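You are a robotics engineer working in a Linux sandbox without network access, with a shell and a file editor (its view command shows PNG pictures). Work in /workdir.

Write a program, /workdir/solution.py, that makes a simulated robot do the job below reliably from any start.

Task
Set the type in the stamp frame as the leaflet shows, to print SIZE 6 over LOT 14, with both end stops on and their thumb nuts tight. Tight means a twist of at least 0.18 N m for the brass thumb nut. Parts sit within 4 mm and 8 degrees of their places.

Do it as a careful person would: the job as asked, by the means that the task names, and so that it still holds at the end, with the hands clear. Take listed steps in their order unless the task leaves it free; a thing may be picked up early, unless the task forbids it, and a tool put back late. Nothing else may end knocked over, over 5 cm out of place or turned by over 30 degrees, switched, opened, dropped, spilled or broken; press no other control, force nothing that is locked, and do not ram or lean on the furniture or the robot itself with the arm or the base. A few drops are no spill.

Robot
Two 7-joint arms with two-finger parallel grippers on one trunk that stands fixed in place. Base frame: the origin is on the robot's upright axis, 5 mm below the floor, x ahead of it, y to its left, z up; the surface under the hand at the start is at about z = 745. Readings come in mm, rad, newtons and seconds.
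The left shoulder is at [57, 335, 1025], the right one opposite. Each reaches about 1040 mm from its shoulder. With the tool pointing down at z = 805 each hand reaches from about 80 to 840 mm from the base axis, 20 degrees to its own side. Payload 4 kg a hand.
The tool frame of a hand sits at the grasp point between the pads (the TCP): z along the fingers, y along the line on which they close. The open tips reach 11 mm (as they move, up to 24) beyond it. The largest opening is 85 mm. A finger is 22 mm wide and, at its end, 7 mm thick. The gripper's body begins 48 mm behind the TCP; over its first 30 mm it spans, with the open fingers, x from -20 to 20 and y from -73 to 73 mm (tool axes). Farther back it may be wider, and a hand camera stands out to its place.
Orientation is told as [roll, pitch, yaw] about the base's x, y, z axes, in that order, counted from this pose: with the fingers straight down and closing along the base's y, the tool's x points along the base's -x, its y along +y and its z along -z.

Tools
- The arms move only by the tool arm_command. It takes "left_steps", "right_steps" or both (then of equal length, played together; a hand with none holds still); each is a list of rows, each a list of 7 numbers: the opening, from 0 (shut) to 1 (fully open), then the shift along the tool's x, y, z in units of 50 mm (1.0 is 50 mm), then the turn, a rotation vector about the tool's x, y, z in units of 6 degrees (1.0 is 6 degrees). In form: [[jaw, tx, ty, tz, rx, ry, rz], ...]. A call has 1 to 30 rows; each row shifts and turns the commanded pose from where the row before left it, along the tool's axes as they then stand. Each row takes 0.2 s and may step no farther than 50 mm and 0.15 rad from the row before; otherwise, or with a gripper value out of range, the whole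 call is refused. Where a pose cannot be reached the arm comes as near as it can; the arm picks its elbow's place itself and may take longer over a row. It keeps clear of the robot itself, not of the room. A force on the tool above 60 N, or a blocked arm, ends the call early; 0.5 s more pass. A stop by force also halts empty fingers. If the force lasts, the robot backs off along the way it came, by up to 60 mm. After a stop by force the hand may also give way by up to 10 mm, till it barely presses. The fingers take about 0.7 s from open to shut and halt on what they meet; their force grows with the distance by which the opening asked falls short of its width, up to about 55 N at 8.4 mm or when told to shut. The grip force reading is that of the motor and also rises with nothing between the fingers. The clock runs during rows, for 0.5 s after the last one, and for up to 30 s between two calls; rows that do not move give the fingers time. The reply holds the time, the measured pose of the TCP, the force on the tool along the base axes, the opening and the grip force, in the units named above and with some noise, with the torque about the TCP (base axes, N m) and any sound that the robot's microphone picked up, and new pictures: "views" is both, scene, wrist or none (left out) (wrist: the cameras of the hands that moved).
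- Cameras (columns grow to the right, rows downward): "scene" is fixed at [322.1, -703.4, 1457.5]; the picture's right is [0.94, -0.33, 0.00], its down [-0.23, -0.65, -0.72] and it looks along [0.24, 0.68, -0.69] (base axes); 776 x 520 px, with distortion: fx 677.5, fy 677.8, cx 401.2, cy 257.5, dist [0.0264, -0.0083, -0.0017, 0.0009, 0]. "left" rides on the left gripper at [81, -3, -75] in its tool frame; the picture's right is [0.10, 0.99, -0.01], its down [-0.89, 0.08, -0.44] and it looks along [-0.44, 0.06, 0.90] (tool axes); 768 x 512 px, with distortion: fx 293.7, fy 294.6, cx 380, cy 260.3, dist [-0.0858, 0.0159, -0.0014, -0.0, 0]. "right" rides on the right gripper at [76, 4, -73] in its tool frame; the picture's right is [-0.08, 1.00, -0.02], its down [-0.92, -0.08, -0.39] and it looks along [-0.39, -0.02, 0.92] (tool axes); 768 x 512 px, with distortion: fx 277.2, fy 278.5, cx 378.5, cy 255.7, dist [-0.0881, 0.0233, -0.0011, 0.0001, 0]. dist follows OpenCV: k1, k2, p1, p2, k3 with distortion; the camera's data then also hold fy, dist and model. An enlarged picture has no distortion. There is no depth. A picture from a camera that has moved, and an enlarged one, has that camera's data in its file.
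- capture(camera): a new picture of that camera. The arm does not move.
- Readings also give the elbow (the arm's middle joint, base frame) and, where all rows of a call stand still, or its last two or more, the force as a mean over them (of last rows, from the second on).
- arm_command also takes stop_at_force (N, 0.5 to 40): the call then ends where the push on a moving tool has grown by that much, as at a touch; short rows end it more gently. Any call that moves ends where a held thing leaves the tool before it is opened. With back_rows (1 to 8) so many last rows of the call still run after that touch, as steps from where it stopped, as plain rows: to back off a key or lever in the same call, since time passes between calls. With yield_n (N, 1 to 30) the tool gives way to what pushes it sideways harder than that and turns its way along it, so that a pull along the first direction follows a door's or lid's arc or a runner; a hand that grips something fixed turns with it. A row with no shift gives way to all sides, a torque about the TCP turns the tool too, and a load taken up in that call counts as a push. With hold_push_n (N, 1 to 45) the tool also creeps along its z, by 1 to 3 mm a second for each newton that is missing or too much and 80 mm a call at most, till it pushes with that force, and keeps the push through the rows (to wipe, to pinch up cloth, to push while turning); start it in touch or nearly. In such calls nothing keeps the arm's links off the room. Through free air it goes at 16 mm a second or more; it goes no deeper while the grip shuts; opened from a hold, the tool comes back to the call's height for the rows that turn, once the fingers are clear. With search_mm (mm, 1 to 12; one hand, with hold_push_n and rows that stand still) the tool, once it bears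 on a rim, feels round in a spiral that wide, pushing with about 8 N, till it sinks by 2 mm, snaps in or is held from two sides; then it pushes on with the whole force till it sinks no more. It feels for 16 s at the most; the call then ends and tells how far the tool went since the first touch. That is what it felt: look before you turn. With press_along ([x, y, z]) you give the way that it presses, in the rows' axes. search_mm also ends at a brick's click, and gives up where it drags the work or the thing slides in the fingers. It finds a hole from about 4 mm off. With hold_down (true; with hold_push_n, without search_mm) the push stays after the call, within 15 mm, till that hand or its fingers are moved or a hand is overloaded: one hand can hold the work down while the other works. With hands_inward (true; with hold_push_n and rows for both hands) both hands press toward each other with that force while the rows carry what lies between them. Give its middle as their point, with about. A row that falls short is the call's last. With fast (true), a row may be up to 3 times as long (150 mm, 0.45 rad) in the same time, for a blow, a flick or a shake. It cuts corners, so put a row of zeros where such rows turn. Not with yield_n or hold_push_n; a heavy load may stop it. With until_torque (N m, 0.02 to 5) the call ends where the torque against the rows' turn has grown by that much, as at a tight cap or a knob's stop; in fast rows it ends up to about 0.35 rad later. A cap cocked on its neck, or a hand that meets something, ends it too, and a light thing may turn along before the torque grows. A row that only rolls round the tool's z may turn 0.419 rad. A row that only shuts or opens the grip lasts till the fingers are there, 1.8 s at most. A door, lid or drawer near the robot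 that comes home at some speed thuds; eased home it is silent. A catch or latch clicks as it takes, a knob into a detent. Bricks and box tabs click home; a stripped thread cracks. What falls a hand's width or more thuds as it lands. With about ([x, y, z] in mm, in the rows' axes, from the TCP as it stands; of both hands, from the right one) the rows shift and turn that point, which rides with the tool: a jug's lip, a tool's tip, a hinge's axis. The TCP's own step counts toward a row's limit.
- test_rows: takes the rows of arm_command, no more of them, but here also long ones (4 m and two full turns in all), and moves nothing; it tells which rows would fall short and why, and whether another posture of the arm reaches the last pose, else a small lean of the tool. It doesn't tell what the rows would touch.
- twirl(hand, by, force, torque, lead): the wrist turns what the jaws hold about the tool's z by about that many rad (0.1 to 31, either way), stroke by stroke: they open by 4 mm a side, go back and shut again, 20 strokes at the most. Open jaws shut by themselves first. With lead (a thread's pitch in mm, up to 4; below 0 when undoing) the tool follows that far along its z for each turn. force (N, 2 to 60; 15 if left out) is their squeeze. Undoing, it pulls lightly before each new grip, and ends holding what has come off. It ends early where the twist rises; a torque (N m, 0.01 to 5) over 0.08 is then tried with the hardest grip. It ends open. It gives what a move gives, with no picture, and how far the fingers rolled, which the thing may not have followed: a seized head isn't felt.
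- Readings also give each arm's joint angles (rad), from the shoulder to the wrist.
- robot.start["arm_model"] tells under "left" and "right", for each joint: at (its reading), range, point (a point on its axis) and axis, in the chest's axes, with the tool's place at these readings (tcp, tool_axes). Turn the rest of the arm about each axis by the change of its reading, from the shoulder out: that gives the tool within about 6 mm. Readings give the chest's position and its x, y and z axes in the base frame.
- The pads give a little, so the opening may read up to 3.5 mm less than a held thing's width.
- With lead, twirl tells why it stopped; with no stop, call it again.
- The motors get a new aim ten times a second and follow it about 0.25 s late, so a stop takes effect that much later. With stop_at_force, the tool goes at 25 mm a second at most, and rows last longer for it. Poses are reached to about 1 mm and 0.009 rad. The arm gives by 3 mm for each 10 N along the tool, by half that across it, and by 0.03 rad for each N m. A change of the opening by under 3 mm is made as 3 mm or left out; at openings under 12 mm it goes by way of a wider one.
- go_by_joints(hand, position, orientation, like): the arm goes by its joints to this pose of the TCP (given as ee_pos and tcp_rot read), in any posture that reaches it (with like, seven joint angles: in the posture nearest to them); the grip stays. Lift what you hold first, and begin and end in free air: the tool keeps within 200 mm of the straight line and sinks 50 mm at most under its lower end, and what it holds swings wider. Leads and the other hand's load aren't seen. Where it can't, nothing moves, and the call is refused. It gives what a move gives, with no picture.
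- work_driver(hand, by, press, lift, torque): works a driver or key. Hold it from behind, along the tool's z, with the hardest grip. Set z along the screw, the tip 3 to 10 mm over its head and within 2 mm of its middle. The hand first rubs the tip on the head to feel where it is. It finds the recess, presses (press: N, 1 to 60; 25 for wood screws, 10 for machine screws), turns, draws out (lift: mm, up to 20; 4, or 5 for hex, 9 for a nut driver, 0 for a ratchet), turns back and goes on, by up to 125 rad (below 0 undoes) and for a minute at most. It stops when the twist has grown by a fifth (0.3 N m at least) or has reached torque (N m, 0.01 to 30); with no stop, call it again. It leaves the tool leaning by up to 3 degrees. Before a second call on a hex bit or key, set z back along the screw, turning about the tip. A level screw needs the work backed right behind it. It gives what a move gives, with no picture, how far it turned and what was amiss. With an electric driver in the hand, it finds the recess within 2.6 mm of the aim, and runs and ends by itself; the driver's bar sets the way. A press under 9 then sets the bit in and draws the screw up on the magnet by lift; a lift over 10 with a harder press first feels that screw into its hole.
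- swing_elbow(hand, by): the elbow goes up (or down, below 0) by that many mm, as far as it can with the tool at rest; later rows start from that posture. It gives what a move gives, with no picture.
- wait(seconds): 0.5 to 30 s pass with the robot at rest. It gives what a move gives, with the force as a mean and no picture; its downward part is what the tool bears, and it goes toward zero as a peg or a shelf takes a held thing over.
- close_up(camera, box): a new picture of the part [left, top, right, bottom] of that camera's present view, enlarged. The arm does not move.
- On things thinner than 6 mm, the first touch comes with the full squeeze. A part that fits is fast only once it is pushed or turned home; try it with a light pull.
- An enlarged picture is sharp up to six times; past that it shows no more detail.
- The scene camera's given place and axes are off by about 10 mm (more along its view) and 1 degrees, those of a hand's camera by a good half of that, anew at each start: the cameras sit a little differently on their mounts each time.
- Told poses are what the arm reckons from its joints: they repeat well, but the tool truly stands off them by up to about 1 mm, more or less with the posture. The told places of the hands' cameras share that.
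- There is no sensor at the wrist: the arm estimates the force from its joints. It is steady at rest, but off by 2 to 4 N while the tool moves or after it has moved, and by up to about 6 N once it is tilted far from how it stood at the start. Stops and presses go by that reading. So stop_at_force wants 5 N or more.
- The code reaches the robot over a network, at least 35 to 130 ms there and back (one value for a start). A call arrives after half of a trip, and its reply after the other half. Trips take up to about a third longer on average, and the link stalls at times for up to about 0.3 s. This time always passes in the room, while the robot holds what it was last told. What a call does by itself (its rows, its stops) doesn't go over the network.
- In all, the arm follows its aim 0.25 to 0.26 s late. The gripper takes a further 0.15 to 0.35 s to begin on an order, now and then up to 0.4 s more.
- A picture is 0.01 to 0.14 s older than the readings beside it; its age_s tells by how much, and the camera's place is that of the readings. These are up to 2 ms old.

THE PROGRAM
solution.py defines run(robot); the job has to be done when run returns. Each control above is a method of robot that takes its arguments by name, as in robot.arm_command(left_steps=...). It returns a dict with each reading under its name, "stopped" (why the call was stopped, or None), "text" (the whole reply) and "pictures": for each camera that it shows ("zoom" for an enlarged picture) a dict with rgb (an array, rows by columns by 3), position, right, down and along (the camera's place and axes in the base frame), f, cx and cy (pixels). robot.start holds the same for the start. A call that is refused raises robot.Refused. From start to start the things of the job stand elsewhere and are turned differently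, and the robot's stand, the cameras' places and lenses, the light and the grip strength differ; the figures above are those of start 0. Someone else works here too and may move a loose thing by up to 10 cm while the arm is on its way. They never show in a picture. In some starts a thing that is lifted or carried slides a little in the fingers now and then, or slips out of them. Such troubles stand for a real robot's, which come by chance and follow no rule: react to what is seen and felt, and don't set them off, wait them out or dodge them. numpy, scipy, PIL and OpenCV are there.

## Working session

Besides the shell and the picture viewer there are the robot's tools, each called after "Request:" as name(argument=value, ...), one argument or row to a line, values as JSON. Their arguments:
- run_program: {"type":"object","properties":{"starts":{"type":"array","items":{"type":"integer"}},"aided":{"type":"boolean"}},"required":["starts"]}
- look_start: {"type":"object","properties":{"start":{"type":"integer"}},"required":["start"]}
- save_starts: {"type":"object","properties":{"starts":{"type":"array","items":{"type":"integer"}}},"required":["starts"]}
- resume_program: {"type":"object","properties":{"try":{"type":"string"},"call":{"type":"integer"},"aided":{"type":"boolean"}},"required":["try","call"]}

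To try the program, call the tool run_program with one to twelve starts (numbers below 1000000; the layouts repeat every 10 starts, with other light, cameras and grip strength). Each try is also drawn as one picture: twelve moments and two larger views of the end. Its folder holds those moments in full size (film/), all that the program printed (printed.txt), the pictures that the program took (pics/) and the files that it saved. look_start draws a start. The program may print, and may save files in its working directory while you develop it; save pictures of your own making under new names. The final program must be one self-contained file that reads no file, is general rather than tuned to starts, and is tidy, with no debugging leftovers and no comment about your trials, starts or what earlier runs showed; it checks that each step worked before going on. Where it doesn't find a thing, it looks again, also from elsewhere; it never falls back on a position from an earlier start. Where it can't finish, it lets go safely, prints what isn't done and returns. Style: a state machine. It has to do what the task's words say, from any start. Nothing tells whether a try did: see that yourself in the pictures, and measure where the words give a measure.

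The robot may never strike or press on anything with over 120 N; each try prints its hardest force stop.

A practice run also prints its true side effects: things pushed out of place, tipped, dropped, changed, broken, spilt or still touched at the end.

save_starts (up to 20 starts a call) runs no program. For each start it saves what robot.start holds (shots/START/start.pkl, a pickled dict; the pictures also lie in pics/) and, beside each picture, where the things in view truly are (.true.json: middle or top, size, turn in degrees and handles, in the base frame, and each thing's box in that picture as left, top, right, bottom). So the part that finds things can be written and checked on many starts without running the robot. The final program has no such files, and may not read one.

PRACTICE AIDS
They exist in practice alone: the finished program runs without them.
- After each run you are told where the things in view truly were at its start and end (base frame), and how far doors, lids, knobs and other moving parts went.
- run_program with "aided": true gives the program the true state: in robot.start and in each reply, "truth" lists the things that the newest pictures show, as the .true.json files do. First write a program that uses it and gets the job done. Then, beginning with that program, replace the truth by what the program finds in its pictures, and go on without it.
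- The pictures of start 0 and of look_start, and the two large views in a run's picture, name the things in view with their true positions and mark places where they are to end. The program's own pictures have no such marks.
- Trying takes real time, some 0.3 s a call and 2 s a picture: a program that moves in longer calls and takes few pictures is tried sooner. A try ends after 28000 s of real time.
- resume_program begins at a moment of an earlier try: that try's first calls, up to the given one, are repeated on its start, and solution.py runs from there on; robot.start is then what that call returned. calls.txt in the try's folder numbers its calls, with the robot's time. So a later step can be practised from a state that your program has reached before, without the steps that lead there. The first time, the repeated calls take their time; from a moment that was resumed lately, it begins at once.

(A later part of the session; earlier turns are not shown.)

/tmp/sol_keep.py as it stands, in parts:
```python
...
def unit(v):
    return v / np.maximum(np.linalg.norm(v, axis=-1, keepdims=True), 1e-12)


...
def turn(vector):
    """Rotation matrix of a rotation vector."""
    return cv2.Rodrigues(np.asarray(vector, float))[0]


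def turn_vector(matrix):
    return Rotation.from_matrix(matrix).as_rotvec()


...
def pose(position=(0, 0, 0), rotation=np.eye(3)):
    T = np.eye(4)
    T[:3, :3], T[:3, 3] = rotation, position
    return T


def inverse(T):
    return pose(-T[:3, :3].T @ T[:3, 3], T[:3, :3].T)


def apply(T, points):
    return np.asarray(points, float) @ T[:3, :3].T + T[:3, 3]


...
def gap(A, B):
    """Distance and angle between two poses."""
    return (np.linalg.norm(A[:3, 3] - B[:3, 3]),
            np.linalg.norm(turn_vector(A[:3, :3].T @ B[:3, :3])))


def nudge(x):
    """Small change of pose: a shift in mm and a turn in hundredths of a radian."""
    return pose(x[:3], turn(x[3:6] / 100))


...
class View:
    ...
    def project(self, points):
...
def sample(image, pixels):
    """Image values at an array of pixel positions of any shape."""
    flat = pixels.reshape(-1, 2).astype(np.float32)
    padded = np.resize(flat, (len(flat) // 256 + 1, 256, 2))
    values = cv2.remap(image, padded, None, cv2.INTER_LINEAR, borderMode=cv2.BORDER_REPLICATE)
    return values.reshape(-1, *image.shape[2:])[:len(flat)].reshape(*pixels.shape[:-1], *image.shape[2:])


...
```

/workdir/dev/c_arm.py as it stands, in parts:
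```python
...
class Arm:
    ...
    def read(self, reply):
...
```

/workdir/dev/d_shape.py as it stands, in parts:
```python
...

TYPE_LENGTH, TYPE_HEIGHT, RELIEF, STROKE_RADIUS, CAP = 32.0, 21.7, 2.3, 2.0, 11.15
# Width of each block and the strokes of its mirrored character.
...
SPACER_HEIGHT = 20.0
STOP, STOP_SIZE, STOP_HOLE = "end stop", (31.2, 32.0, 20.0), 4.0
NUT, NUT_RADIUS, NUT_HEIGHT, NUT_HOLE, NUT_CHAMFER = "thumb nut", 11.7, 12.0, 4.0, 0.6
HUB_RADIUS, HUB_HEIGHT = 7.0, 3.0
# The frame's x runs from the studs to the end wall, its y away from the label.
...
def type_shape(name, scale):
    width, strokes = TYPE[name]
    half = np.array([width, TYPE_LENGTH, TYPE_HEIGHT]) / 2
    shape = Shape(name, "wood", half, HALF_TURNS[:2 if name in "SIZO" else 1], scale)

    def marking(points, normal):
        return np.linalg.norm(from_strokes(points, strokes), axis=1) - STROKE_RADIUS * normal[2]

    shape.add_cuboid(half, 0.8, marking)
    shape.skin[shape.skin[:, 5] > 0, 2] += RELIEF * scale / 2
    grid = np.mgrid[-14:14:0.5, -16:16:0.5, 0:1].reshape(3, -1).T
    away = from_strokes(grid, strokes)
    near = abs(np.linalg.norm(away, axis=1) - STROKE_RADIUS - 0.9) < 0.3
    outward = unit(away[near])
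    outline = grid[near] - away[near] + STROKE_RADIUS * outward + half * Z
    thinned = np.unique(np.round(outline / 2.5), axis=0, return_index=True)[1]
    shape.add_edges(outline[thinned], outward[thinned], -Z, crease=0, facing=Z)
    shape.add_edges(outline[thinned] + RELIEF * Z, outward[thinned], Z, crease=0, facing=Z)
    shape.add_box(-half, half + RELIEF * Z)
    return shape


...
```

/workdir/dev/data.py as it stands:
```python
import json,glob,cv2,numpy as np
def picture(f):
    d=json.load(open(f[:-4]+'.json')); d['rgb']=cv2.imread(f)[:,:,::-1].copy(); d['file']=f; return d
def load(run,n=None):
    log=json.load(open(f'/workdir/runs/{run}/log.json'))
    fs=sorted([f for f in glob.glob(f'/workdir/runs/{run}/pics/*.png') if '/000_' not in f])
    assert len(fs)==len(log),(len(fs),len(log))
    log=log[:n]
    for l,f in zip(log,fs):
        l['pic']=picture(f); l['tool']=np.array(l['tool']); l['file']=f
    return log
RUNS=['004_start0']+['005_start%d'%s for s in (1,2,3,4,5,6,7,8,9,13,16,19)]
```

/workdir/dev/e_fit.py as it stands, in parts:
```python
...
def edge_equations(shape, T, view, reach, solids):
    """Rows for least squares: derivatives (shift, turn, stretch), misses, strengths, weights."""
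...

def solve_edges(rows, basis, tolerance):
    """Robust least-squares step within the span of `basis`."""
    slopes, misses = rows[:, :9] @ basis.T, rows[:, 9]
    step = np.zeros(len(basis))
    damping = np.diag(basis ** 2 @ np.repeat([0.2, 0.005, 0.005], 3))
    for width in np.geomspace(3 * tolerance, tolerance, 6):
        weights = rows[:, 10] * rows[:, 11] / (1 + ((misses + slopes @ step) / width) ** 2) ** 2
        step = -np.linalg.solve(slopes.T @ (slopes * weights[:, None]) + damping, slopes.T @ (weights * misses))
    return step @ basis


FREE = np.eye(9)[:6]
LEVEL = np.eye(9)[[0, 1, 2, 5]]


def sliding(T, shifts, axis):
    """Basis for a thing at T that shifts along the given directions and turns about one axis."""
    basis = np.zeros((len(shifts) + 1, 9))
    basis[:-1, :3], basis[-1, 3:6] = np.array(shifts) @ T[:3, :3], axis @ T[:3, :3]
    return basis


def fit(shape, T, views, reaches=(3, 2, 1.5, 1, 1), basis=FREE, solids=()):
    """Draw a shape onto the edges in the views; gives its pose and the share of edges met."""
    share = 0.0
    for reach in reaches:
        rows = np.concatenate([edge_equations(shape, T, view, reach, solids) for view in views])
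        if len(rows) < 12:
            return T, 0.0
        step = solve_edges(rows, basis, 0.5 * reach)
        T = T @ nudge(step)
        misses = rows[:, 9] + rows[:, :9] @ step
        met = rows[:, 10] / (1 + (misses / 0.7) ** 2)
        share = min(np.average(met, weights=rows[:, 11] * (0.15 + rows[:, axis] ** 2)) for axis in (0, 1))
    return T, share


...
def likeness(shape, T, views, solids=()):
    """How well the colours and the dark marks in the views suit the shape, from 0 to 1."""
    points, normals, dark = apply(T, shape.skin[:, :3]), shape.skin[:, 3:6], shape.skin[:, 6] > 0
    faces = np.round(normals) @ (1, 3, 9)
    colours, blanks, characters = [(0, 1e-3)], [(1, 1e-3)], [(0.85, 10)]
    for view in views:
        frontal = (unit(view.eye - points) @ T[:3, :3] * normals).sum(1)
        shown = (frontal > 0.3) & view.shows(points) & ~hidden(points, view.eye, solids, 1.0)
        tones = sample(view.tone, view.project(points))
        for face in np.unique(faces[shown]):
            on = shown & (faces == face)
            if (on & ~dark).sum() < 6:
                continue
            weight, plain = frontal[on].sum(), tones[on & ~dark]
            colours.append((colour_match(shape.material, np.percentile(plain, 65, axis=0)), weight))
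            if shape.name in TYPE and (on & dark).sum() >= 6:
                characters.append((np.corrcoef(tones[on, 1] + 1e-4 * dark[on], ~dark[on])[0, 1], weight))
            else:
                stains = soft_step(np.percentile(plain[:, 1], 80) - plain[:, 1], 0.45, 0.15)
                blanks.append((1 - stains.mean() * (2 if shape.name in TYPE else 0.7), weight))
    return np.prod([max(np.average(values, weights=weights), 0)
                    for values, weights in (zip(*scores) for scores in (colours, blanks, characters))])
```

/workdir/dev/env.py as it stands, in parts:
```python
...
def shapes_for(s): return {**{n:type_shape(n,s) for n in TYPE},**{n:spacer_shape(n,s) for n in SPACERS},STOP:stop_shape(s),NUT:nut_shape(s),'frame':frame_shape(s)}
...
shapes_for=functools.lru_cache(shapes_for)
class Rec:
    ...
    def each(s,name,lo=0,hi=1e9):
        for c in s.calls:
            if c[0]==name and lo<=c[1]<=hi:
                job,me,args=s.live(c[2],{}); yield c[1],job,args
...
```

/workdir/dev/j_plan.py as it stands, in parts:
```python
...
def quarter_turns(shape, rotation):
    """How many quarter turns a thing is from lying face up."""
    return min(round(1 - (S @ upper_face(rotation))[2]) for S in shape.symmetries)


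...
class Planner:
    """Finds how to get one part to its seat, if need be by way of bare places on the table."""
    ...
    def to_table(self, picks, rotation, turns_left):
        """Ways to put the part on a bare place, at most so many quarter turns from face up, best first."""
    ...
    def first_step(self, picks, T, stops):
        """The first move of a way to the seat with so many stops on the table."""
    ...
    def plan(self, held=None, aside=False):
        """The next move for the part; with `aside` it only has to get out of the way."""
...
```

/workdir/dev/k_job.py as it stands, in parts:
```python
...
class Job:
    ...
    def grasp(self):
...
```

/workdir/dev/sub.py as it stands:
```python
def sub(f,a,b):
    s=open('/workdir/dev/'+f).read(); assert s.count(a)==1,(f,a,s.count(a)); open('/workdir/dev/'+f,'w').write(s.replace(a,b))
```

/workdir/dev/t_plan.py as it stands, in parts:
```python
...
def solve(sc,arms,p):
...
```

View /workdir/v/a.png

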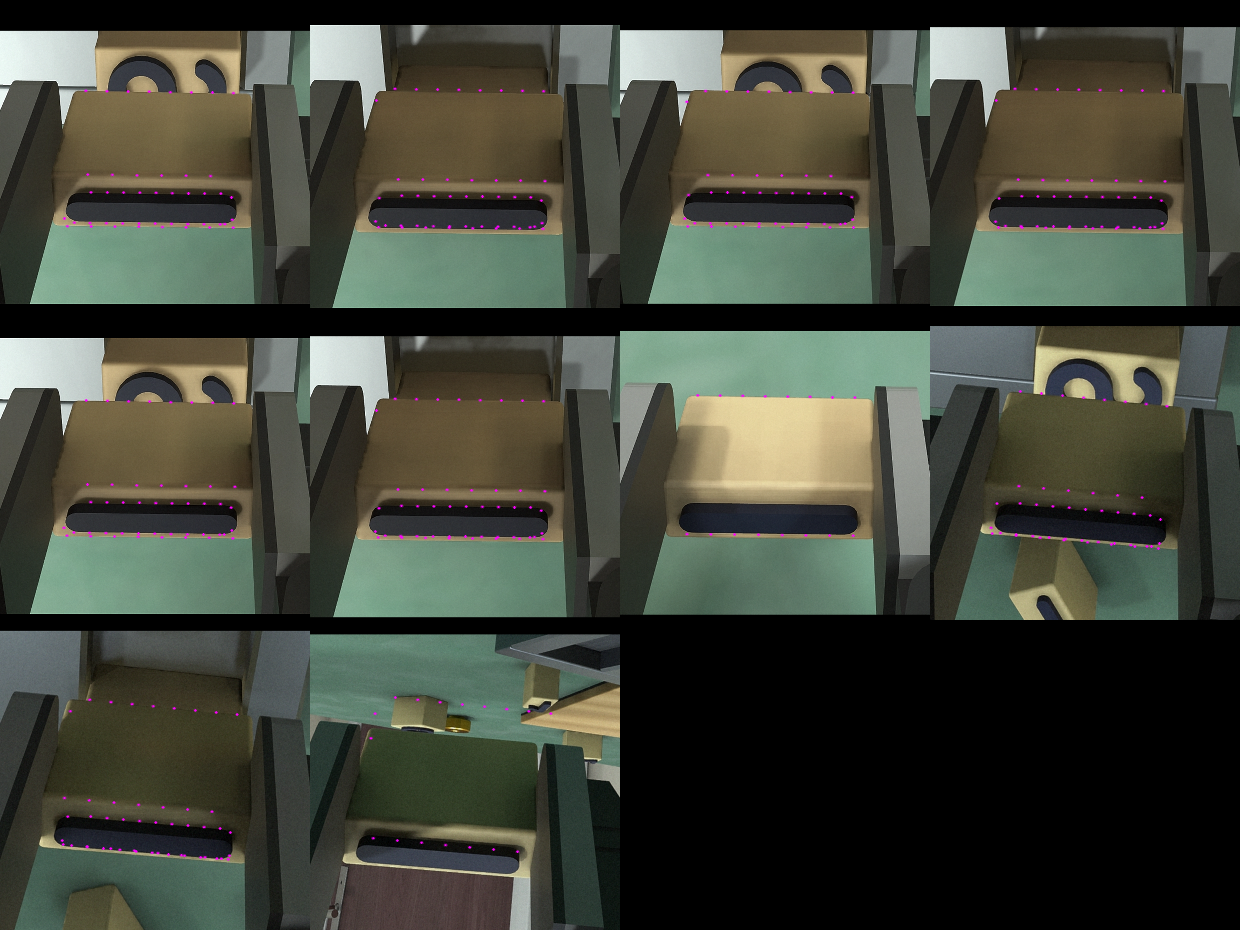

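```bash
cd /workdir && cat > dev/t_held.py <<'E'
exec(open('dev/env.py').read())
def first_zooms(runs):
    for run in runs:
        R=Rec(run); last=-9
        for n,job,(z,) in R.each('zoom'):
            first=n>last+2; last=n
            if first: g=job.plan.grasp
            job.plan.grasp=g
            yield run,n,job,z,first
if __name__=='__main__':
  for run,n,job,z,first in first_zooms(sys.argv[1:]):
    tool=job.arm.pose; e=tool@inverse(job.plan.grasp); sh=job.part.shape
    z.clear[:]=1
    T,share=fit(sh,e,[z],(4,3,2,1.5),sliding(e,tool[:3,:3].T,tool[:3,1])); T,share=fit(sh,T,[z],(1.5,1,0.7,0.7))
    d=(T[:3,3]-e[:3,3])@tool[:3,:3]; s=unit(e[:3,3]-z.eye)@tool[:3,:3]
    r=turn_vector(T[:3,:3]@e[:3,:3].T)@tool[:3,:3]
    print(('\n%s %3d %s %-7s'%(run[-2:],n,job.arm.name[0],sh.name[:6]) if first else ' |')+' %.2f ray%5.1f im%5.1f p%6.3f'%(share,d@s,d@unit(np.cross(Y,s)),r[1]),end='')
E
python dev/t_held.py 014_start1 014_start2 014_start3
```

```text
t1  18 r S       0.91 ray  1.2 im  0.3 p 0.001
t1  23 r S       0.91 ray  1.6 im  0.3 p 0.012 | 0.91 ray  1.9 im -0.3 p 0.007
t1  30 r I       0.91 ray  1.5 im -0.0 p 0.006 | 0.91 ray  1.3 im  0.2 p 0.003
t1  37 r Z       0.92 ray  0.5 im -0.1 p 0.008 | 0.92 ray  0.7 im  0.0 p 0.010
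t1  44 l E       0.87 ray  0.1 im  0.4 p 0.039 | 0.87 ray  0.4 im -0.1 p 0.042
t1  51 l wide s  0.93 ray  1.9 im  0.3 p 0.007 | 0.93 ray  0.8 im  0.1 p 0.008
t1  58 l 6       0.93 ray  0.6 im -0.1 p 0.003 | 0.93 ray  0.6 im -0.5 p 0.005
t1  65 l L       0.91 ray  1.7 im  0.4 p 0.011 | 0.91 ray  1.9 im  0.8 p 0.010
t1  72 l O       0.91 ray  1.3 im -0.1 p-0.003 | 0.90 ray  1.0 im  0.2 p 0.000
t1  79 l T       0.88 ray  1.9 im -0.2 p-0.004 | 0.90 ray  1.4 im -0.2 p-0.001
t1  93 r narrow  0.92 ray  0.8 im  0.2 p 0.030
t1 102 l narrow  0.93 ray  2.8 im  0.6 p-0.002
t1 107 l narrow  0.95 ray  4.8 im  0.8 p-0.001 | 0.95 ray  4.4 im  1.0 p-0.001
t1 114 l 1       0.93 ray  1.7 im  0.6 p-0.013 | 0.93 ray  1.7 im  0.5 p-0.012
t1 128 r 4       0.92 ray  1.0 im -0.1 p 0.012 | 0.90 ray  0.8 im -0.3 p 0.018
t1 136 r end st  0.98 ray  4.3 im  3.0 p 0.010 | 0.98 ray  4.1 im  3.2 p 0.012
t1 152 l end st  0.98 ray  1.1 im  0.1 p 0.004 | 0.98 ray  0.9 im  0.4 p 0.004
t1 159 l thumb   0.93 ray -2.1 im  0.1 p-0.000 | 0.94 ray -2.6 im  0.1 p 0.004
t1 172 r thumb   0.96 ray -3.2 im -0.1 p-0.086 | 0.94 ray -3.1 im -0.2 p-0.082
t2  18 l S       0.93 ray  0.8 im -0.4 p 0.003 | 0.93 ray  0.9 im -0.6 p 0.003
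t2  25 r I       0.91 ray  5.9 im  0.2 p 0.056 | 0.87 ray  0.9 im -0.4 p 0.007
t2  37 r I       0.92 ray  3.3 im  0.1 p 0.036 | 0.85 ray -0.4 im -0.1 p-0.037
t2  49 r I       0.92 ray  5.3 im  0.1 p 0.056 | 0.91 ray  4.9 im  0.2 p 0.051 | 0.90 ray  5.6 im  0.1 p 0.055
t2  62 l I       0.96 ray  3.6 im  1.4 p 0.038
t2  67 l I       0.92 ray  3.0 im  0.7 p 0.055 | 0.92 ray  3.2 im  0.7 p 0.057
t2  74 r Z       0.91 ray  1.8 im -0.1 p 0.017 | 0.91 ray  1.4 im  0.1 p 0.016
t2  81 l E       0.92 ray  1.2 im -0.2 p 0.015 | 0.93 ray  1.4 im -0.4 p 0.015
t2  88 l wide s  0.91 ray  1.6 im -0.1 p 0.035 | 0.92 ray  1.8 im  0.4 p 0.037
t2  95 l 6       0.92 ray  1.2 im -0.1 p 0.014 | 0.92 ray  0.9 im -0.5 p 0.009
t2 109 l L       0.91 ray  1.1 im -0.1 p 0.011 | 0.91 ray  0.8 im -0.0 p 0.013
t2 116 r O       0.91 ray -0.2 im -0.3 p-0.001 | 0.91 ray -0.8 im -0.2 p-0.002
t2 123 l T       0.91 ray  2.1 im  0.6 p 0.040
t2 128 l T       0.91 ray  1.5 im -0.0 p 0.018 | 0.91 ray  1.3 im -0.2 p 0.017
t2 135 r narrow  0.83 ray -7.6 im  0.7 p-0.084 | 0.85 ray -7.1 im  0.1 p-0.040
t2 142 l 1       0.93 ray  0.7 im -0.2 p-0.009 | 0.94 ray  0.1 im  0.6 p-0.013
t2 149 r 4       0.89 ray  0.0 im -0.5 p 0.019
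t2 154 r 4       0.91 ray  1.1 im  0.4 p 0.011 | 0.92 ray  1.8 im  0.2 p 0.015
t2 162 r end st  0.96 ray  1.6 im  0.1 p 0.006 | 0.96 ray  0.9 im -0.2 p 0.006
t2 170 r end st  0.97 ray  2.1 im  0.6 p 0.007 | 0.96 ray  1.6 im  0.3 p 0.014
t2 177 r thumb   0.97 ray -1.2 im  1.4 p 0.003 | 0.97 ray -1.0 im  0.9 p-0.000
t2 192 r thumb   0.97 ray -3.0 im  0.2 p 0.003 | 0.97 ray -3.5 im -0.1 p 0.002
t3  18 l S       0.90 ray  1.9 im -0.2 p 0.008 | 0.91 ray  1.6 im  0.4 p 0.008
t3  25 r I       0.92 ray  4.5 im  0.4 p 0.033 | 0.93 ray  5.3 im  0.4 p 0.029
t3  32 r Z       0.87 ray  0.9 im -0.5 p-0.072 | 0.86 ray  1.5 im -0.8 p-0.076
t3  46 l E       0.91 ray  0.1 im -0.7 p 0.013 | 0.92 ray  0.6 im -0.3 p 0.012
t3  53 l wide s  0.85 ray  3.5 im  0.7 p 0.015 | 0.85 ray  3.9 im  0.3 p 0.015
t3  60 l 6       0.89 ray  1.7 im -0.1 p 0.015 | 0.90 ray  1.3 im  0.4 p 0.016
t3  67 l L       0.86 ray  0.5 im -0.1 p-0.002 | 0.83 ray -0.2 im  0.1 p-0.006
t3  74 l O       0.89 ray  0.8 im  0.0 p-0.001 | 0.91 ray  1.2 im  0.3 p-0.001
t3  81 l T       0.88 ray  0.3 im -0.1 p 0.000 | 0.89 ray -0.4 im  0.1 p-0.002
t3  88 r narrow  0.92 ray  1.5 im  0.0 p 0.007
t3  93 r narrow  0.91 ray  4.1 im  0.0 p 0.046 | 0.93 ray  4.7 im -0.5 p 0.046
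t3 100 l 1       0.89 ray  2.0 im -0.4 p-0.014 | 0.90 ray  2.0 im -0.3 p-0.020
t3 107 r 4       0.89 ray  0.8 im  0.0 p 0.000
t3 112 r 4       0.89 ray  1.0 im -0.5 p 0.017 | 0.89 ray  0.5 im -0.4 p 0.014
t3 122 l end st  0.91 ray  1.9 im -0.3 p-0.002
t3 128 l end st  0.90 ray  1.7 im  0.2 p-0.000 | 0.89 ray  2.3 im  0.3 p-0.000
t3 136 l end st  0.90 ray  3.1 im  0.8 p-0.004 | 0.90 ray  3.4 im  0.2 p-0.004
t3 143 l thumb   0.96 ray -2.5 im  0.3 p-0.003 | 0.96 ray -3.0 im  0.4 p 0.004
t3 156 l thumb   0.95 ray -1.9 im -0.3 p-0.013 | 0.94 ray -1.8 im -0.0 p-0.013
```

```bash
cd /workdir && cat > /tmp/t.py <<'E'
__name__='x'; exec(open('dev/t_held.py').read())
import copy,collections
res=collections.defaultdict(list)
for run,n,job,z,first in first_zooms(['014_start1','014_start2','014_start3']):
    if n>53 or run!='014_start2' or first:
        tool=job.arm.pose; e=tool@inverse(job.plan.grasp); sh=shapes_for(SC[int(run[-1])])[job.part.shape.name]
        if first and sh.name=='S':print(run,job.scene.scale)
        if abs(job.plan.grasp[1,1])<0.9 and sh.name!=NUT or job.plan.grasp[2,2]>-0.8: continue
        z.clear[:]=1
        b=np.r_[sliding(e,tool[:3,:3].T[1:],tool[:3,2])]
        T,share=fit(sh,e,[z],(4,3,2,1.5,1,0.7),b)
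        o=[]
        for sel in (0,1):
            s2=copy.copy(sh); s2.edges=sh.edges[sh.edges[:,12:15].any(1)==sel]
            rows=edge_equations(s2,T,z,0.8,()) if len(s2.edges) else []
            if len(rows)<8: o+=[0,0,0,0]; continue
            st=solve_edges(rows,np.eye(9)[[0,1,5,6,7,8] if not sel else [0,1,5,6,7]],0.3)
            o+=[st[0]*np.sign(apply(inverse(T),z.eye)[0]),*(st[6:9]/100*2*sh.half/sh.scale)]
        res[sh.name].append(o)
for k,v in res.items(): print('%-14s'%k,len(v),np.median(v,0),np.std(v,0))
E
python /tmp/t.py
```

```text
014_start1 1.0529481431909686
014_start1 1.0529481431909686
014_start2 1.0715335763486262
014_start3 0.9843441460968818
S              5 [-0.08  0.44 -0.33 -0.8  -0.03 -0.6  -0.26  0.  ] [0.08 0.08 0.15 0.08 0.04 0.14 0.14 0.  ]
I              9 [ 0.01 -0.05 -0.24  0.1  -0.03 -0.56 -0.42  0.  ] [0.14 0.24 0.46 0.38 0.07 0.06 0.25 0.  ]
Z              6 [-0.06  0.29 -0.43 -0.37 -0.03 -0.57  0.    0.  ] [0.05 0.2  0.24 0.46 0.07 0.5  0.17 0.  ]
E              6 [-0.16  0.51 -0.29 -0.51 -0.02 -0.78  0.01  0.  ] [0.08 0.19 0.16 0.62 0.07 0.16 0.19 0.  ]
wide spacer    6 [-0.06 -0.13 -0.29 -0.47  0.    0.    0.    0.  ] [0.07 0.17 0.14 0.24 0.   0.   0.   0.  ]
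6              6 [-0.1   0.45 -0.24 -0.65 -0.03 -0.54 -0.28  0.  ] [0.03 0.14 0.1  0.15 0.01 0.07 0.09 0.  ]
L              6 [-0.05  0.3  -0.35 -0.34  0.1  -0.54 -0.16  0.  ] [0.03 0.26 0.11 0.4  0.04 0.18 0.1  0.  ]
O              6 [-0.05  0.51 -0.08 -0.59 -0.03 -0.38  0.14  0.  ] [0.07 0.05 0.12 0.16 0.01 0.21 0.15 0.  ]
T              6 [-0.08  0.5  -0.44 -0.47 -0.04 -0.8  -0.47  0.  ] [0.11 0.11 0.31 0.27 0.03 0.14 0.24 0.  ]
1              6 [-0.19  0.31 -0.07 -0.54  0.02 -0.43 -0.32  0.  ] [0.12 0.24 0.21 0.17 0.13 0.18 0.34 0.  ]
4              7 [-0.05  0.66 -0.38 -0.6  -0.03 -0.63 -0.55  0.  ] [0.07 0.08 0.2  0.22 0.12 0.13 0.19 0.  ]
end stop       13 [-0.   -0.15 -0.27 -0.07 -0.02 -0.8  -0.7   0.  ] [0.07 0.08 0.18 0.19 0.05 0.38 0.54 0.  ]
thumb nut      12 [ 0.08  0.54  0.58  0.14  0.03 -0.02 -0.03  0.  ] [0.05 0.15 0.32 0.1  0.03 0.09 0.26 0.  ]
narrow spacer  4 [ 0.03 -0.27 -0.22  0.23  0.    0.    0.    0.  ] [0.04 0.2  0.56 0.21 0.   0.   0.   0.  ]
```

```bash
cd /workdir && python - <<'E'
exec(open('/workdir/dev/sub.py').read())
sub('d_shape.py','32.0, 21.7, 2.3, 2.0, 11.15','32.0, 21.5, 2.5, 1.85, 11.15')
sub('d_shape.py','11.7, 12.0, 4.0, 0.6','12.15, 12.0, 4.0, 0.8')
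sub('d_shape.py','HUB_RADIUS, HUB_HEIGHT = 7.0','HUB_RADIUS, HUB_HEIGHT = 7.2')
sub('d_shape.py','(31.2, 32.0, 20.0), 4.0','(31.2, 32.0, 20.0), 3.7')
sub('d_shape.py','shape.skin[shape.skin[:, 5] > 0, 2] += RELIEF * scale / 2','shape.skin[shape.skin[:, 6] > 0, 2] += 0.8 * RELIEF * scale')
sub('e_fit.py','''        tones = sample(view.tone, view.project(points))
''','''        if (shown & dark).any():
            sights = unit(points - view.eye) * np.linalg.norm(T[:3, 3] - view.eye)
            shown &= dark | (KDTree(sights[shown & dark]).query(sights)[0] > 1.7)
        tones = sample(view.tone, view.project(points))
''')
sub('e_fit.py','''def solve_edges(rows, basis, tolerance):
    """Robust least-squares step within the span of `basis`."""
    slopes, misses = rows[:, :9] @ basis.T, rows[:, 9]
    step = np.zeros(len(basis))
    damping = np.diag(basis ** 2 @ np.repeat([0.2, 0.005, 0.005], 3))
    for width in np.geomspace(3 * tolerance, tolerance, 6):
        weights = rows[:, 10] * rows[:, 11] / (1 + ((misses + slopes @ step) / width) ** 2) ** 2
        step = -np.linalg.solve(slopes.T @ (slopes * weights[:, None]) + damping, slopes.T @ (weights * misses))
    return step @ basis


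FREE = np.eye(9)[:6]
LEVEL = np.eye(9)[[0, 1, 2, 5]]
''','''FREE = np.eye(9)[:6]
LEVEL = np.eye(9)[[0, 1, 2, 5]]
UNTIED = np.zeros((0, 9))


def solve_edges(rows, basis, tolerance, ties=UNTIED, moved=np.zeros(9)):
    """Robust least-squares step within the span of `basis`; `ties` pull back what has moved."""
    slopes, misses, springs = rows[:, :9] @ basis.T, rows[:, 9], basis @ ties.T
    step = np.zeros(len(basis))
    stiffness = np.diag(basis ** 2 @ np.repeat([0.2, 0.005, 0.005], 3)) + springs @ springs.T
    for width in np.geomspace(3 * tolerance, tolerance, 6):
        weighted = slopes.T * rows[:, 10] * rows[:, 11] / (1 + ((misses + slopes @ step) / width) ** 2) ** 2
        step = -np.linalg.solve(weighted @ slopes + stiffness, weighted @ misses + springs @ ties @ moved)
    return step @ basis
''')
sub('e_fit.py','basis=FREE, solids=()):','basis=FREE, solids=(), ties=UNTIED):')
sub('e_fit.py','    share = 0.0\n','    share, moved = 0.0, np.zeros(9)\n')
sub('e_fit.py','''        step = solve_edges(rows, basis, 0.5 * reach)
        T = T @ nudge(step)
''','''        step = solve_edges(rows, basis, 0.5 * reach, ties, moved)
        T, moved = T @ nudge(step), moved + step
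''')
s=open('dev/e_fit.py').read()
s=s.rstrip('\n')+'''


def fit_held(shape, expected, closing, view):
    """Where a held thing sits, and how well the view shows it there.

    One view tells little of its distance, so it is taken to stay where it was,
    or to slide straight down, unless its edges clearly show otherwise.
    """
    level = unit(np.cross(closing, Z))
    options = []
    for angle, slide, aside in itertools.product((0, 0.25, -0.25, 0.5, -0.5, 0.9, -0.9), (0, 7), (0, 6, -6)):
        T = pose(expected[:3, 3] - slide * Z + aside * level, turn(angle * closing) @ expected[:3, :3])
        ties = sliding(T, (level, Z), closing) * [[1.2], [0.15], [0.3]] * (0.3 if angle or aside else 1)
        T, share = fit(shape, T, [view], (4, 3, 2, 1.5, 1, 0.7), FREE, (), ties)
        doubt = 0.15 * gap(T, expected)[1] + 0.005 * gap(T, expected)[0] + 0.03 * bool(angle or aside)
        options.append((share * np.sqrt(likeness(shape, T, [view])) - doubt, T))
        if options[0][0] > 0.78 and gap(options[0][1], expected)[1] < 0.06:
            break
    return max(options, key=lambda option: option[0])[::-1]


'''
open('dev/e_fit.py','w').write(s)
s=open('dev/t_held.py').read()
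a=s.index("    T,share=fit(sh,e"); b=s.index("    d=(T")
open('dev/t_held.py','w').write(s[:a]+"    T,share=fit_held(sh,e,tool[:3,1],z)\n"+s[b:].replace("ray%5.1f im%5.1f","x%5.1f z%5.1f").replace("d@s,d@unit(np.cross(Y,s))","d[0],d[2]"))
E
time python dev/t_held.py 014_start1 014_start2 014_start3 014_start4
```

```text
t1  18 r S       0.81 x -0.3 z  0.8 p-0.001
t1  23 r S       0.77 x -0.2 z  0.7 p 0.002 | 0.75 x -0.5 z  0.2 p-0.000
t1  30 r I       0.78 x -0.2 z  0.3 p-0.001 | 0.77 x -0.1 z  0.5 p-0.001
t1  37 r Z       0.79 x -0.0 z -0.2 p-0.000 | 0.79 x -0.0 z  0.0 p 0.001
t1  44 l E       0.64 x  0.2 z  0.3 p 0.011 | 0.66 x  0.1 z -0.4 p 0.013
t1  51 l wide s  0.77 x -0.4 z  1.0 p 0.004 | 0.78 x -0.2 z  0.4 p 0.005
t1  58 l 6       0.79 x -0.1 z -0.1 p-0.000 | 0.79 x -0.2 z -0.5 p 0.001
t1  65 l L       0.67 x -0.2 z  0.8 p 0.003 | 0.68 x -0.1 z  1.3 p 0.001
t1  72 l O       0.81 x -0.3 z  0.2 p-0.003 | 0.82 x -0.1 z  0.5 p-0.001
t1  79 l T       0.73 x -1.9 z  2.0 p 0.004 | 0.74 x -0.3 z  0.1 p-0.005
t1  93 r narrow  0.72 x -0.3 z  1.0 p-0.004
t1 102 l narrow  0.80 x -2.4 z  4.0 p-0.021
t1 107 l narrow  0.72 x -0.5 z  2.2 p-0.002 | 0.77 x -0.6 z  2.5 p-0.003
t1 114 l 1       0.84 x -0.2 z  1.2 p-0.007 | 0.84 x -0.2 z  1.1 p-0.007
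t1 128 r 4       0.79 x -0.1 z -0.0 p 0.002 | 0.77 x -0.1 z -0.5 p 0.001
t1 136 r end st  0.82 x -0.2 z  5.0 p 0.005 | 0.83 x  0.0 z  5.1 p 0.006
t1 152 l end st  0.75 x -0.5 z  0.6 p 0.001 | 0.75 x -0.3 z  0.9 p 0.001
t1 159 l thumb   0.84 x -0.1 z  0.2 p 0.003 | 0.85 x -0.0 z  0.1 p 0.002
t1 172 r thumb   0.80 x -0.4 z  0.0 p-0.113 | 0.79 x -0.7 z  0.2 p-0.116
t2  18 l S       0.89 x -0.3 z -0.3 p-0.000 | 0.87 x -0.4 z -0.4 p-0.000
t2  25 r I       0.73 x -0.0 z  0.0 p 0.003 | 0.76 x -0.1 z -0.5 p-0.001
t2  37 r I       0.71 x -0.0 z  0.0 p 0.005 | 0.76 x -0.0 z -0.2 p 0.001
t2  49 r I       0.72 x  0.0 z -0.1 p 0.005 | 0.74 x  0.0 z -0.0 p 0.004 | 0.67 x -2.9 z  3.3 p 0.021
t2  62 l I       0.81 x -1.2 z  3.9 p 0.046
t2  67 l I       0.74 x -0.1 z  1.0 p 0.016 | 0.76 x -0.0 z  0.9 p 0.016
t2  74 r Z       0.76 x -0.2 z  0.1 p-0.004 | 0.77 x -0.1 z  0.3 p 0.000
t2  81 l E       0.79 x -0.4 z  0.1 p 0.003 | 0.79 x -0.5 z -0.1 p 0.002
t2  88 l wide s  0.79 x -0.5 z  0.6 p 0.003 | 0.79 x -0.4 z  1.3 p 0.002
t2  95 l 6       0.85 x -0.4 z  0.3 p 0.003 | 0.85 x -0.4 z -0.3 p 0.002
t2 109 l L       0.73 x -0.2 z  0.1 p 0.003 | 0.72 x -0.1 z  0.1 p 0.003
t2 116 r O       0.83 x  0.0 z -0.6 p-0.003 | 0.83 x  0.2 z -0.8 p-0.003
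t2 123 l T       0.75 x -0.3 z  1.2 p 0.001
t2 128 l T       0.71 x -0.4 z  0.4 p 0.004 | 0.70 x -0.3 z  0.1 p 0.001
t2 135 r narrow  0.81 x -1.1 z  2.2 p 0.009 | 0.79 x -1.2 z  2.1 p 0.002
t2 142 l 1       0.87 x -0.2 z -0.0 p-0.007 | 0.87 x  0.2 z  0.7 p-0.005
t2 149 r 4       0.77 x -0.2 z -0.6 p 0.003
t2 154 r 4       0.77 x -0.0 z  0.6 p 0.003 | 0.75 x -0.2 z  0.5 p 0.000
t2 162 r end st  0.79 x -0.4 z  0.8 p 0.003 | 0.80 x -0.4 z  0.1 p 0.003
t2 170 r end st  0.82 x -0.8 z  1.9 p 0.004 | 0.82 x -0.5 z  1.1 p 0.005
t2 177 r thumb   0.82 x  0.0 z  2.1 p 0.001 | 0.83 x -0.1 z  1.5 p 0.004
t2 192 r thumb   0.85 x  0.0 z  0.1 p-0.002 | 0.85 x -0.0 z -0.4 p-0.002
t3  18 l S       0.75 x -0.5 z  0.2 p-0.000 | 0.76 x -0.3 z  0.9 p 0.002
t3  25 r I       0.65 x -0.2 z  0.8 p 0.003 | 0.69 x -4.0 z  5.1 p 0.037
t3  32 r Z       0.70 x -0.1 z -0.7 p-0.096 | 0.70 x -2.0 z  1.0 p-0.066
t3  46 l E       0.76 x -0.1 z -0.9 p 0.004 | 0.76 x -0.1 z -0.3 p 0.004
t3  53 l wide s  0.70 x -1.4 z  2.6 p 0.005 | 0.67 x -2.8 z  3.9 p 0.073
t3  60 l 6       0.71 x -0.3 z  0.2 p 0.002 | 0.71 x -0.1 z  0.6 p 0.001
t3  67 l L       0.75 x -0.4 z  0.3 p 0.000 | 0.76 x -0.7 z  0.9 p 0.002
t3  74 l O       0.78 x -0.1 z  0.2 p-0.002 | 0.79 x -0.1 z  0.7 p-0.002
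t3  81 l T       0.75 x -0.0 z -0.1 p-0.001 | 0.76 x  0.2 z -0.1 p 0.001
t3  88 r narrow  0.77 x -0.7 z  1.1 p 0.001
t3  93 r narrow  0.76 x -3.6 z  4.1 p 0.041 | 0.78 x -4.1 z  4.0 p 0.040
t3 100 l 1       0.79 x -0.3 z -0.1 p-0.013 | 0.79 x -0.3 z  0.1 p-0.012
t3 107 r 4       0.78 x -0.0 z  0.0 p 0.001
t3 112 r 4       0.72 x -0.2 z -0.6 p 0.002 | 0.73 x -0.1 z -0.6 p 0.002
t3 122 l end st  0.79 x -1.7 z  1.6 p 0.026
t3 128 l end st  0.75 x -0.3 z  0.8 p 0.001 | 0.74 x -1.6 z  2.5 p 0.012
t3 136 l end st  0.73 x -1.7 z  3.3 p 0.013 | 0.74 x -2.3 z  3.1 p 0.010
t3 143 l thumb   0.88 x  0.0 z  0.4 p-0.002 | 0.87 x  0.0 z  0.3 p-0.002
t3 156 l thumb   0.85 x -0.1 z -0.4 p-0.001 | 0.85 x -0.1 z -0.0 p-0.002
t4  18 r S       0.77 x -0.3 z  0.3 p 0.000 | 0.77 x -0.2 z  0.9 p 0.002
t4  25 r I       0.60 x -0.2 z  0.3 p 0.000 | 0.63 x -4.2 z  4.3 p 0.085 | 0.60 x  0.1 z  0.2 p 0.006
t4  39 l I       0.75 x -0.1 z -0.1 p 0.003
t4  55 l I       0.76 x -0.0 z  0.7 p 0.008
t4  64 l I       0.75 x -0.0 z  0.5 p-0.002
t4  73 r I       0.75 x -0.0 z -0.1 p 0.005
t4  82 l I       0.76 x -0.1 z  0.9 p-0.002
t4  91 l I       0.75 x -0.1 z  0.9 p-0.002
t4 100 l I       0.75 x -0.0 z  0.4 p 0.001
t4 109 l I       0.75 x -0.1 z  0.3 p 0.003
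t4 118 r I       0.61 x -3.7 z  3.8 p-0.082
t4 127 r I       0.60 x -0.1 z -0.3 p-0.003
t4 136 l I       0.75 x  0.1 z  0.9 p 0.002
real	0m46.450s
user	0m45.103s
sys	0m0.339s
```

```bash
cd /workdir && python - <<'E'
s=open('dev/e_fit.py').read()
a=s.index('    level = unit(np.cross(closing, Z))')
s=s[:a]+'''    level, options = unit(np.cross(closing, Z)), []
    for angle, aside, slide in itertools.product((0, 0.25, -0.25, 0.5, -0.5, 0.9, -0.9), (0, 6, -6), (0, 7)):
        T = pose(expected[:3, 3] - slide * Z + aside * level, turn(angle * closing) @ expected[:3, :3])
        ties = sliding(T, (level, Z), closing) * [[1.6], [0.1], [0.3]]
        T, share = fit(shape, T, [view], (4, 3, 2, 1.5, 1, 0.7), ties=ties)
        if angle or aside or gap(T, expected)[1] > 0.05:
            T, share = fit(shape, T, [view], (1.5, 1, 0.7), ties=0.4 * ties)
        score = share * min(2 * likeness(shape, T, [view]), 1)
        if score > 0.78 and not (angle or aside):
            return T, score
        options.append((T, score - np.dot(gap(T, expected), (0.004, 0.12))))
    return max(options, key=lambda option: option[1])


'''
open('dev/e_fit.py','w').write(s)
E
python dev/t_held.py 014_start1 014_start2 014_start3 014_start4 | awk '{s=$0; gsub(/[xzp|]/," ",s); n=split(substr(s,17),a," "); bad=0; for(i=1;i<=n;i+=4) if(a[i]<0.78||a[i+1]^2>0.5||a[i+2]^2>4||a[i+3]^2>0.0009) bad=1; if(bad)print}'
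cat > /tmp/t.py <<'E'
exec(open('dev/env.py').read())
R=Rec('014_start4')
for n,job,a in R.each('plan',35,35):
    P=Planner(job.scene,job.arms,job.part); T=job.part.pose; print(T, job.scene.table)
    picks=P.picks(T); print(len(picks), sorted({(round(p.width),round(np.degrees(np.arccos(-(T@p.grasp)[2,2]))*np.sign((T@p.grasp)[2,0]))) for p in picks}))
    print(P.spots)
    for k in (0,1):
        L=list(P.to_table(picks,T[:3,:3],k)); print(k,len(L),[round(p.cost,1) for p in L[:10]])
    for k in (1,2):
        p=P.first_step(picks,T,k); print(p and (p.cost,p.width,quarter_turns(job.part.shape,p.goal[:3,:3])))
E
python /tmp/t.py
```

```text
t1 107 l narrow  0.80 x -0.2 z  1.8 p-0.003 | 0.86 x -0.3 z  2.1 p-0.003
t1 136 r end st  0.97 x -0.2 z  5.0 p 0.005 | 0.97 x  0.0 z  5.1 p 0.006
t2  49 r I       0.88 x  0.0 z -0.1 p 0.005 | 0.88 x  0.0 z -0.0 p 0.004 | 0.84 x -1.5 z  1.7 p 0.022
t2  62 l I       0.76 x -5.7 z  9.1 p-0.012
t2 170 r end st  0.94 x -0.8 z  1.9 p 0.004 | 0.93 x -0.5 z  1.1 p 0.005
t2 177 r thumb   0.97 x -0.0 z  2.1 p 0.001 | 0.96 x -0.1 z  1.5 p 0.004
t3  25 r I       0.81 x -0.2 z  0.8 p 0.003 | 0.82 x -1.2 z  4.7 p 0.231
t3  32 r Z       0.81 x -0.0 z  0.0 p-0.013 | 0.86 x -0.7 z -0.3 p-0.081
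t3  53 l wide s  0.80 x -1.0 z  2.2 p 0.002 | 0.78 x -0.9 z  1.7 p-0.009
t3  67 l L       0.82 x  0.8 z -1.1 p-0.007 | 0.82 x  1.0 z -1.0 p-0.008
t4  25 r I       0.80 x -0.8 z  1.0 p 0.012 | 0.81 x -0.8 z  0.9 p 0.020 | 0.83 x  0.1 z  0.2 p 0.005
t4 118 r I       0.78 x -6.1 z  5.9 p-0.154
[[  0.    -0.86  -0.51 355.1 ]
 [ -0.    -0.51   0.86 100.7 ]
 [ -1.     0.    -0.   738.7 ]
 [  0.     0.     0.     1.  ]] 732.6632332594086
566 [(26, -35), (26, -28), (26, -20), (26, -10), (26, 0), (26, 10), (26, 20), (26, 28), (26, 35), (34, -35), (34, -28), (34, -20), (34, -10), (34, 0), (34, 10), (34, 20), (34, 28), (34, 35), (34, 55)]
[array([360,  90]), array([495, 225]), array([360,   0]), array([ 375, -105]), array([375, 195]), array([ 450, -195]), array([495, 330]), array([ 660, -180])]
0 92 [13.2, 13.9, 14.0, 15.2, 15.2, 15.3, 15.4, 15.9, 16.0, 16.0]
1 6471 [1.3, 1.3, 1.4, 1.4, 1.4, 1.4, 1.4, 1.4, 1.4, 1.4]
(13.231187353305534, 34.36369912231392, 0)
(1.3422173608847618, 25.77277434173544, 1)
```

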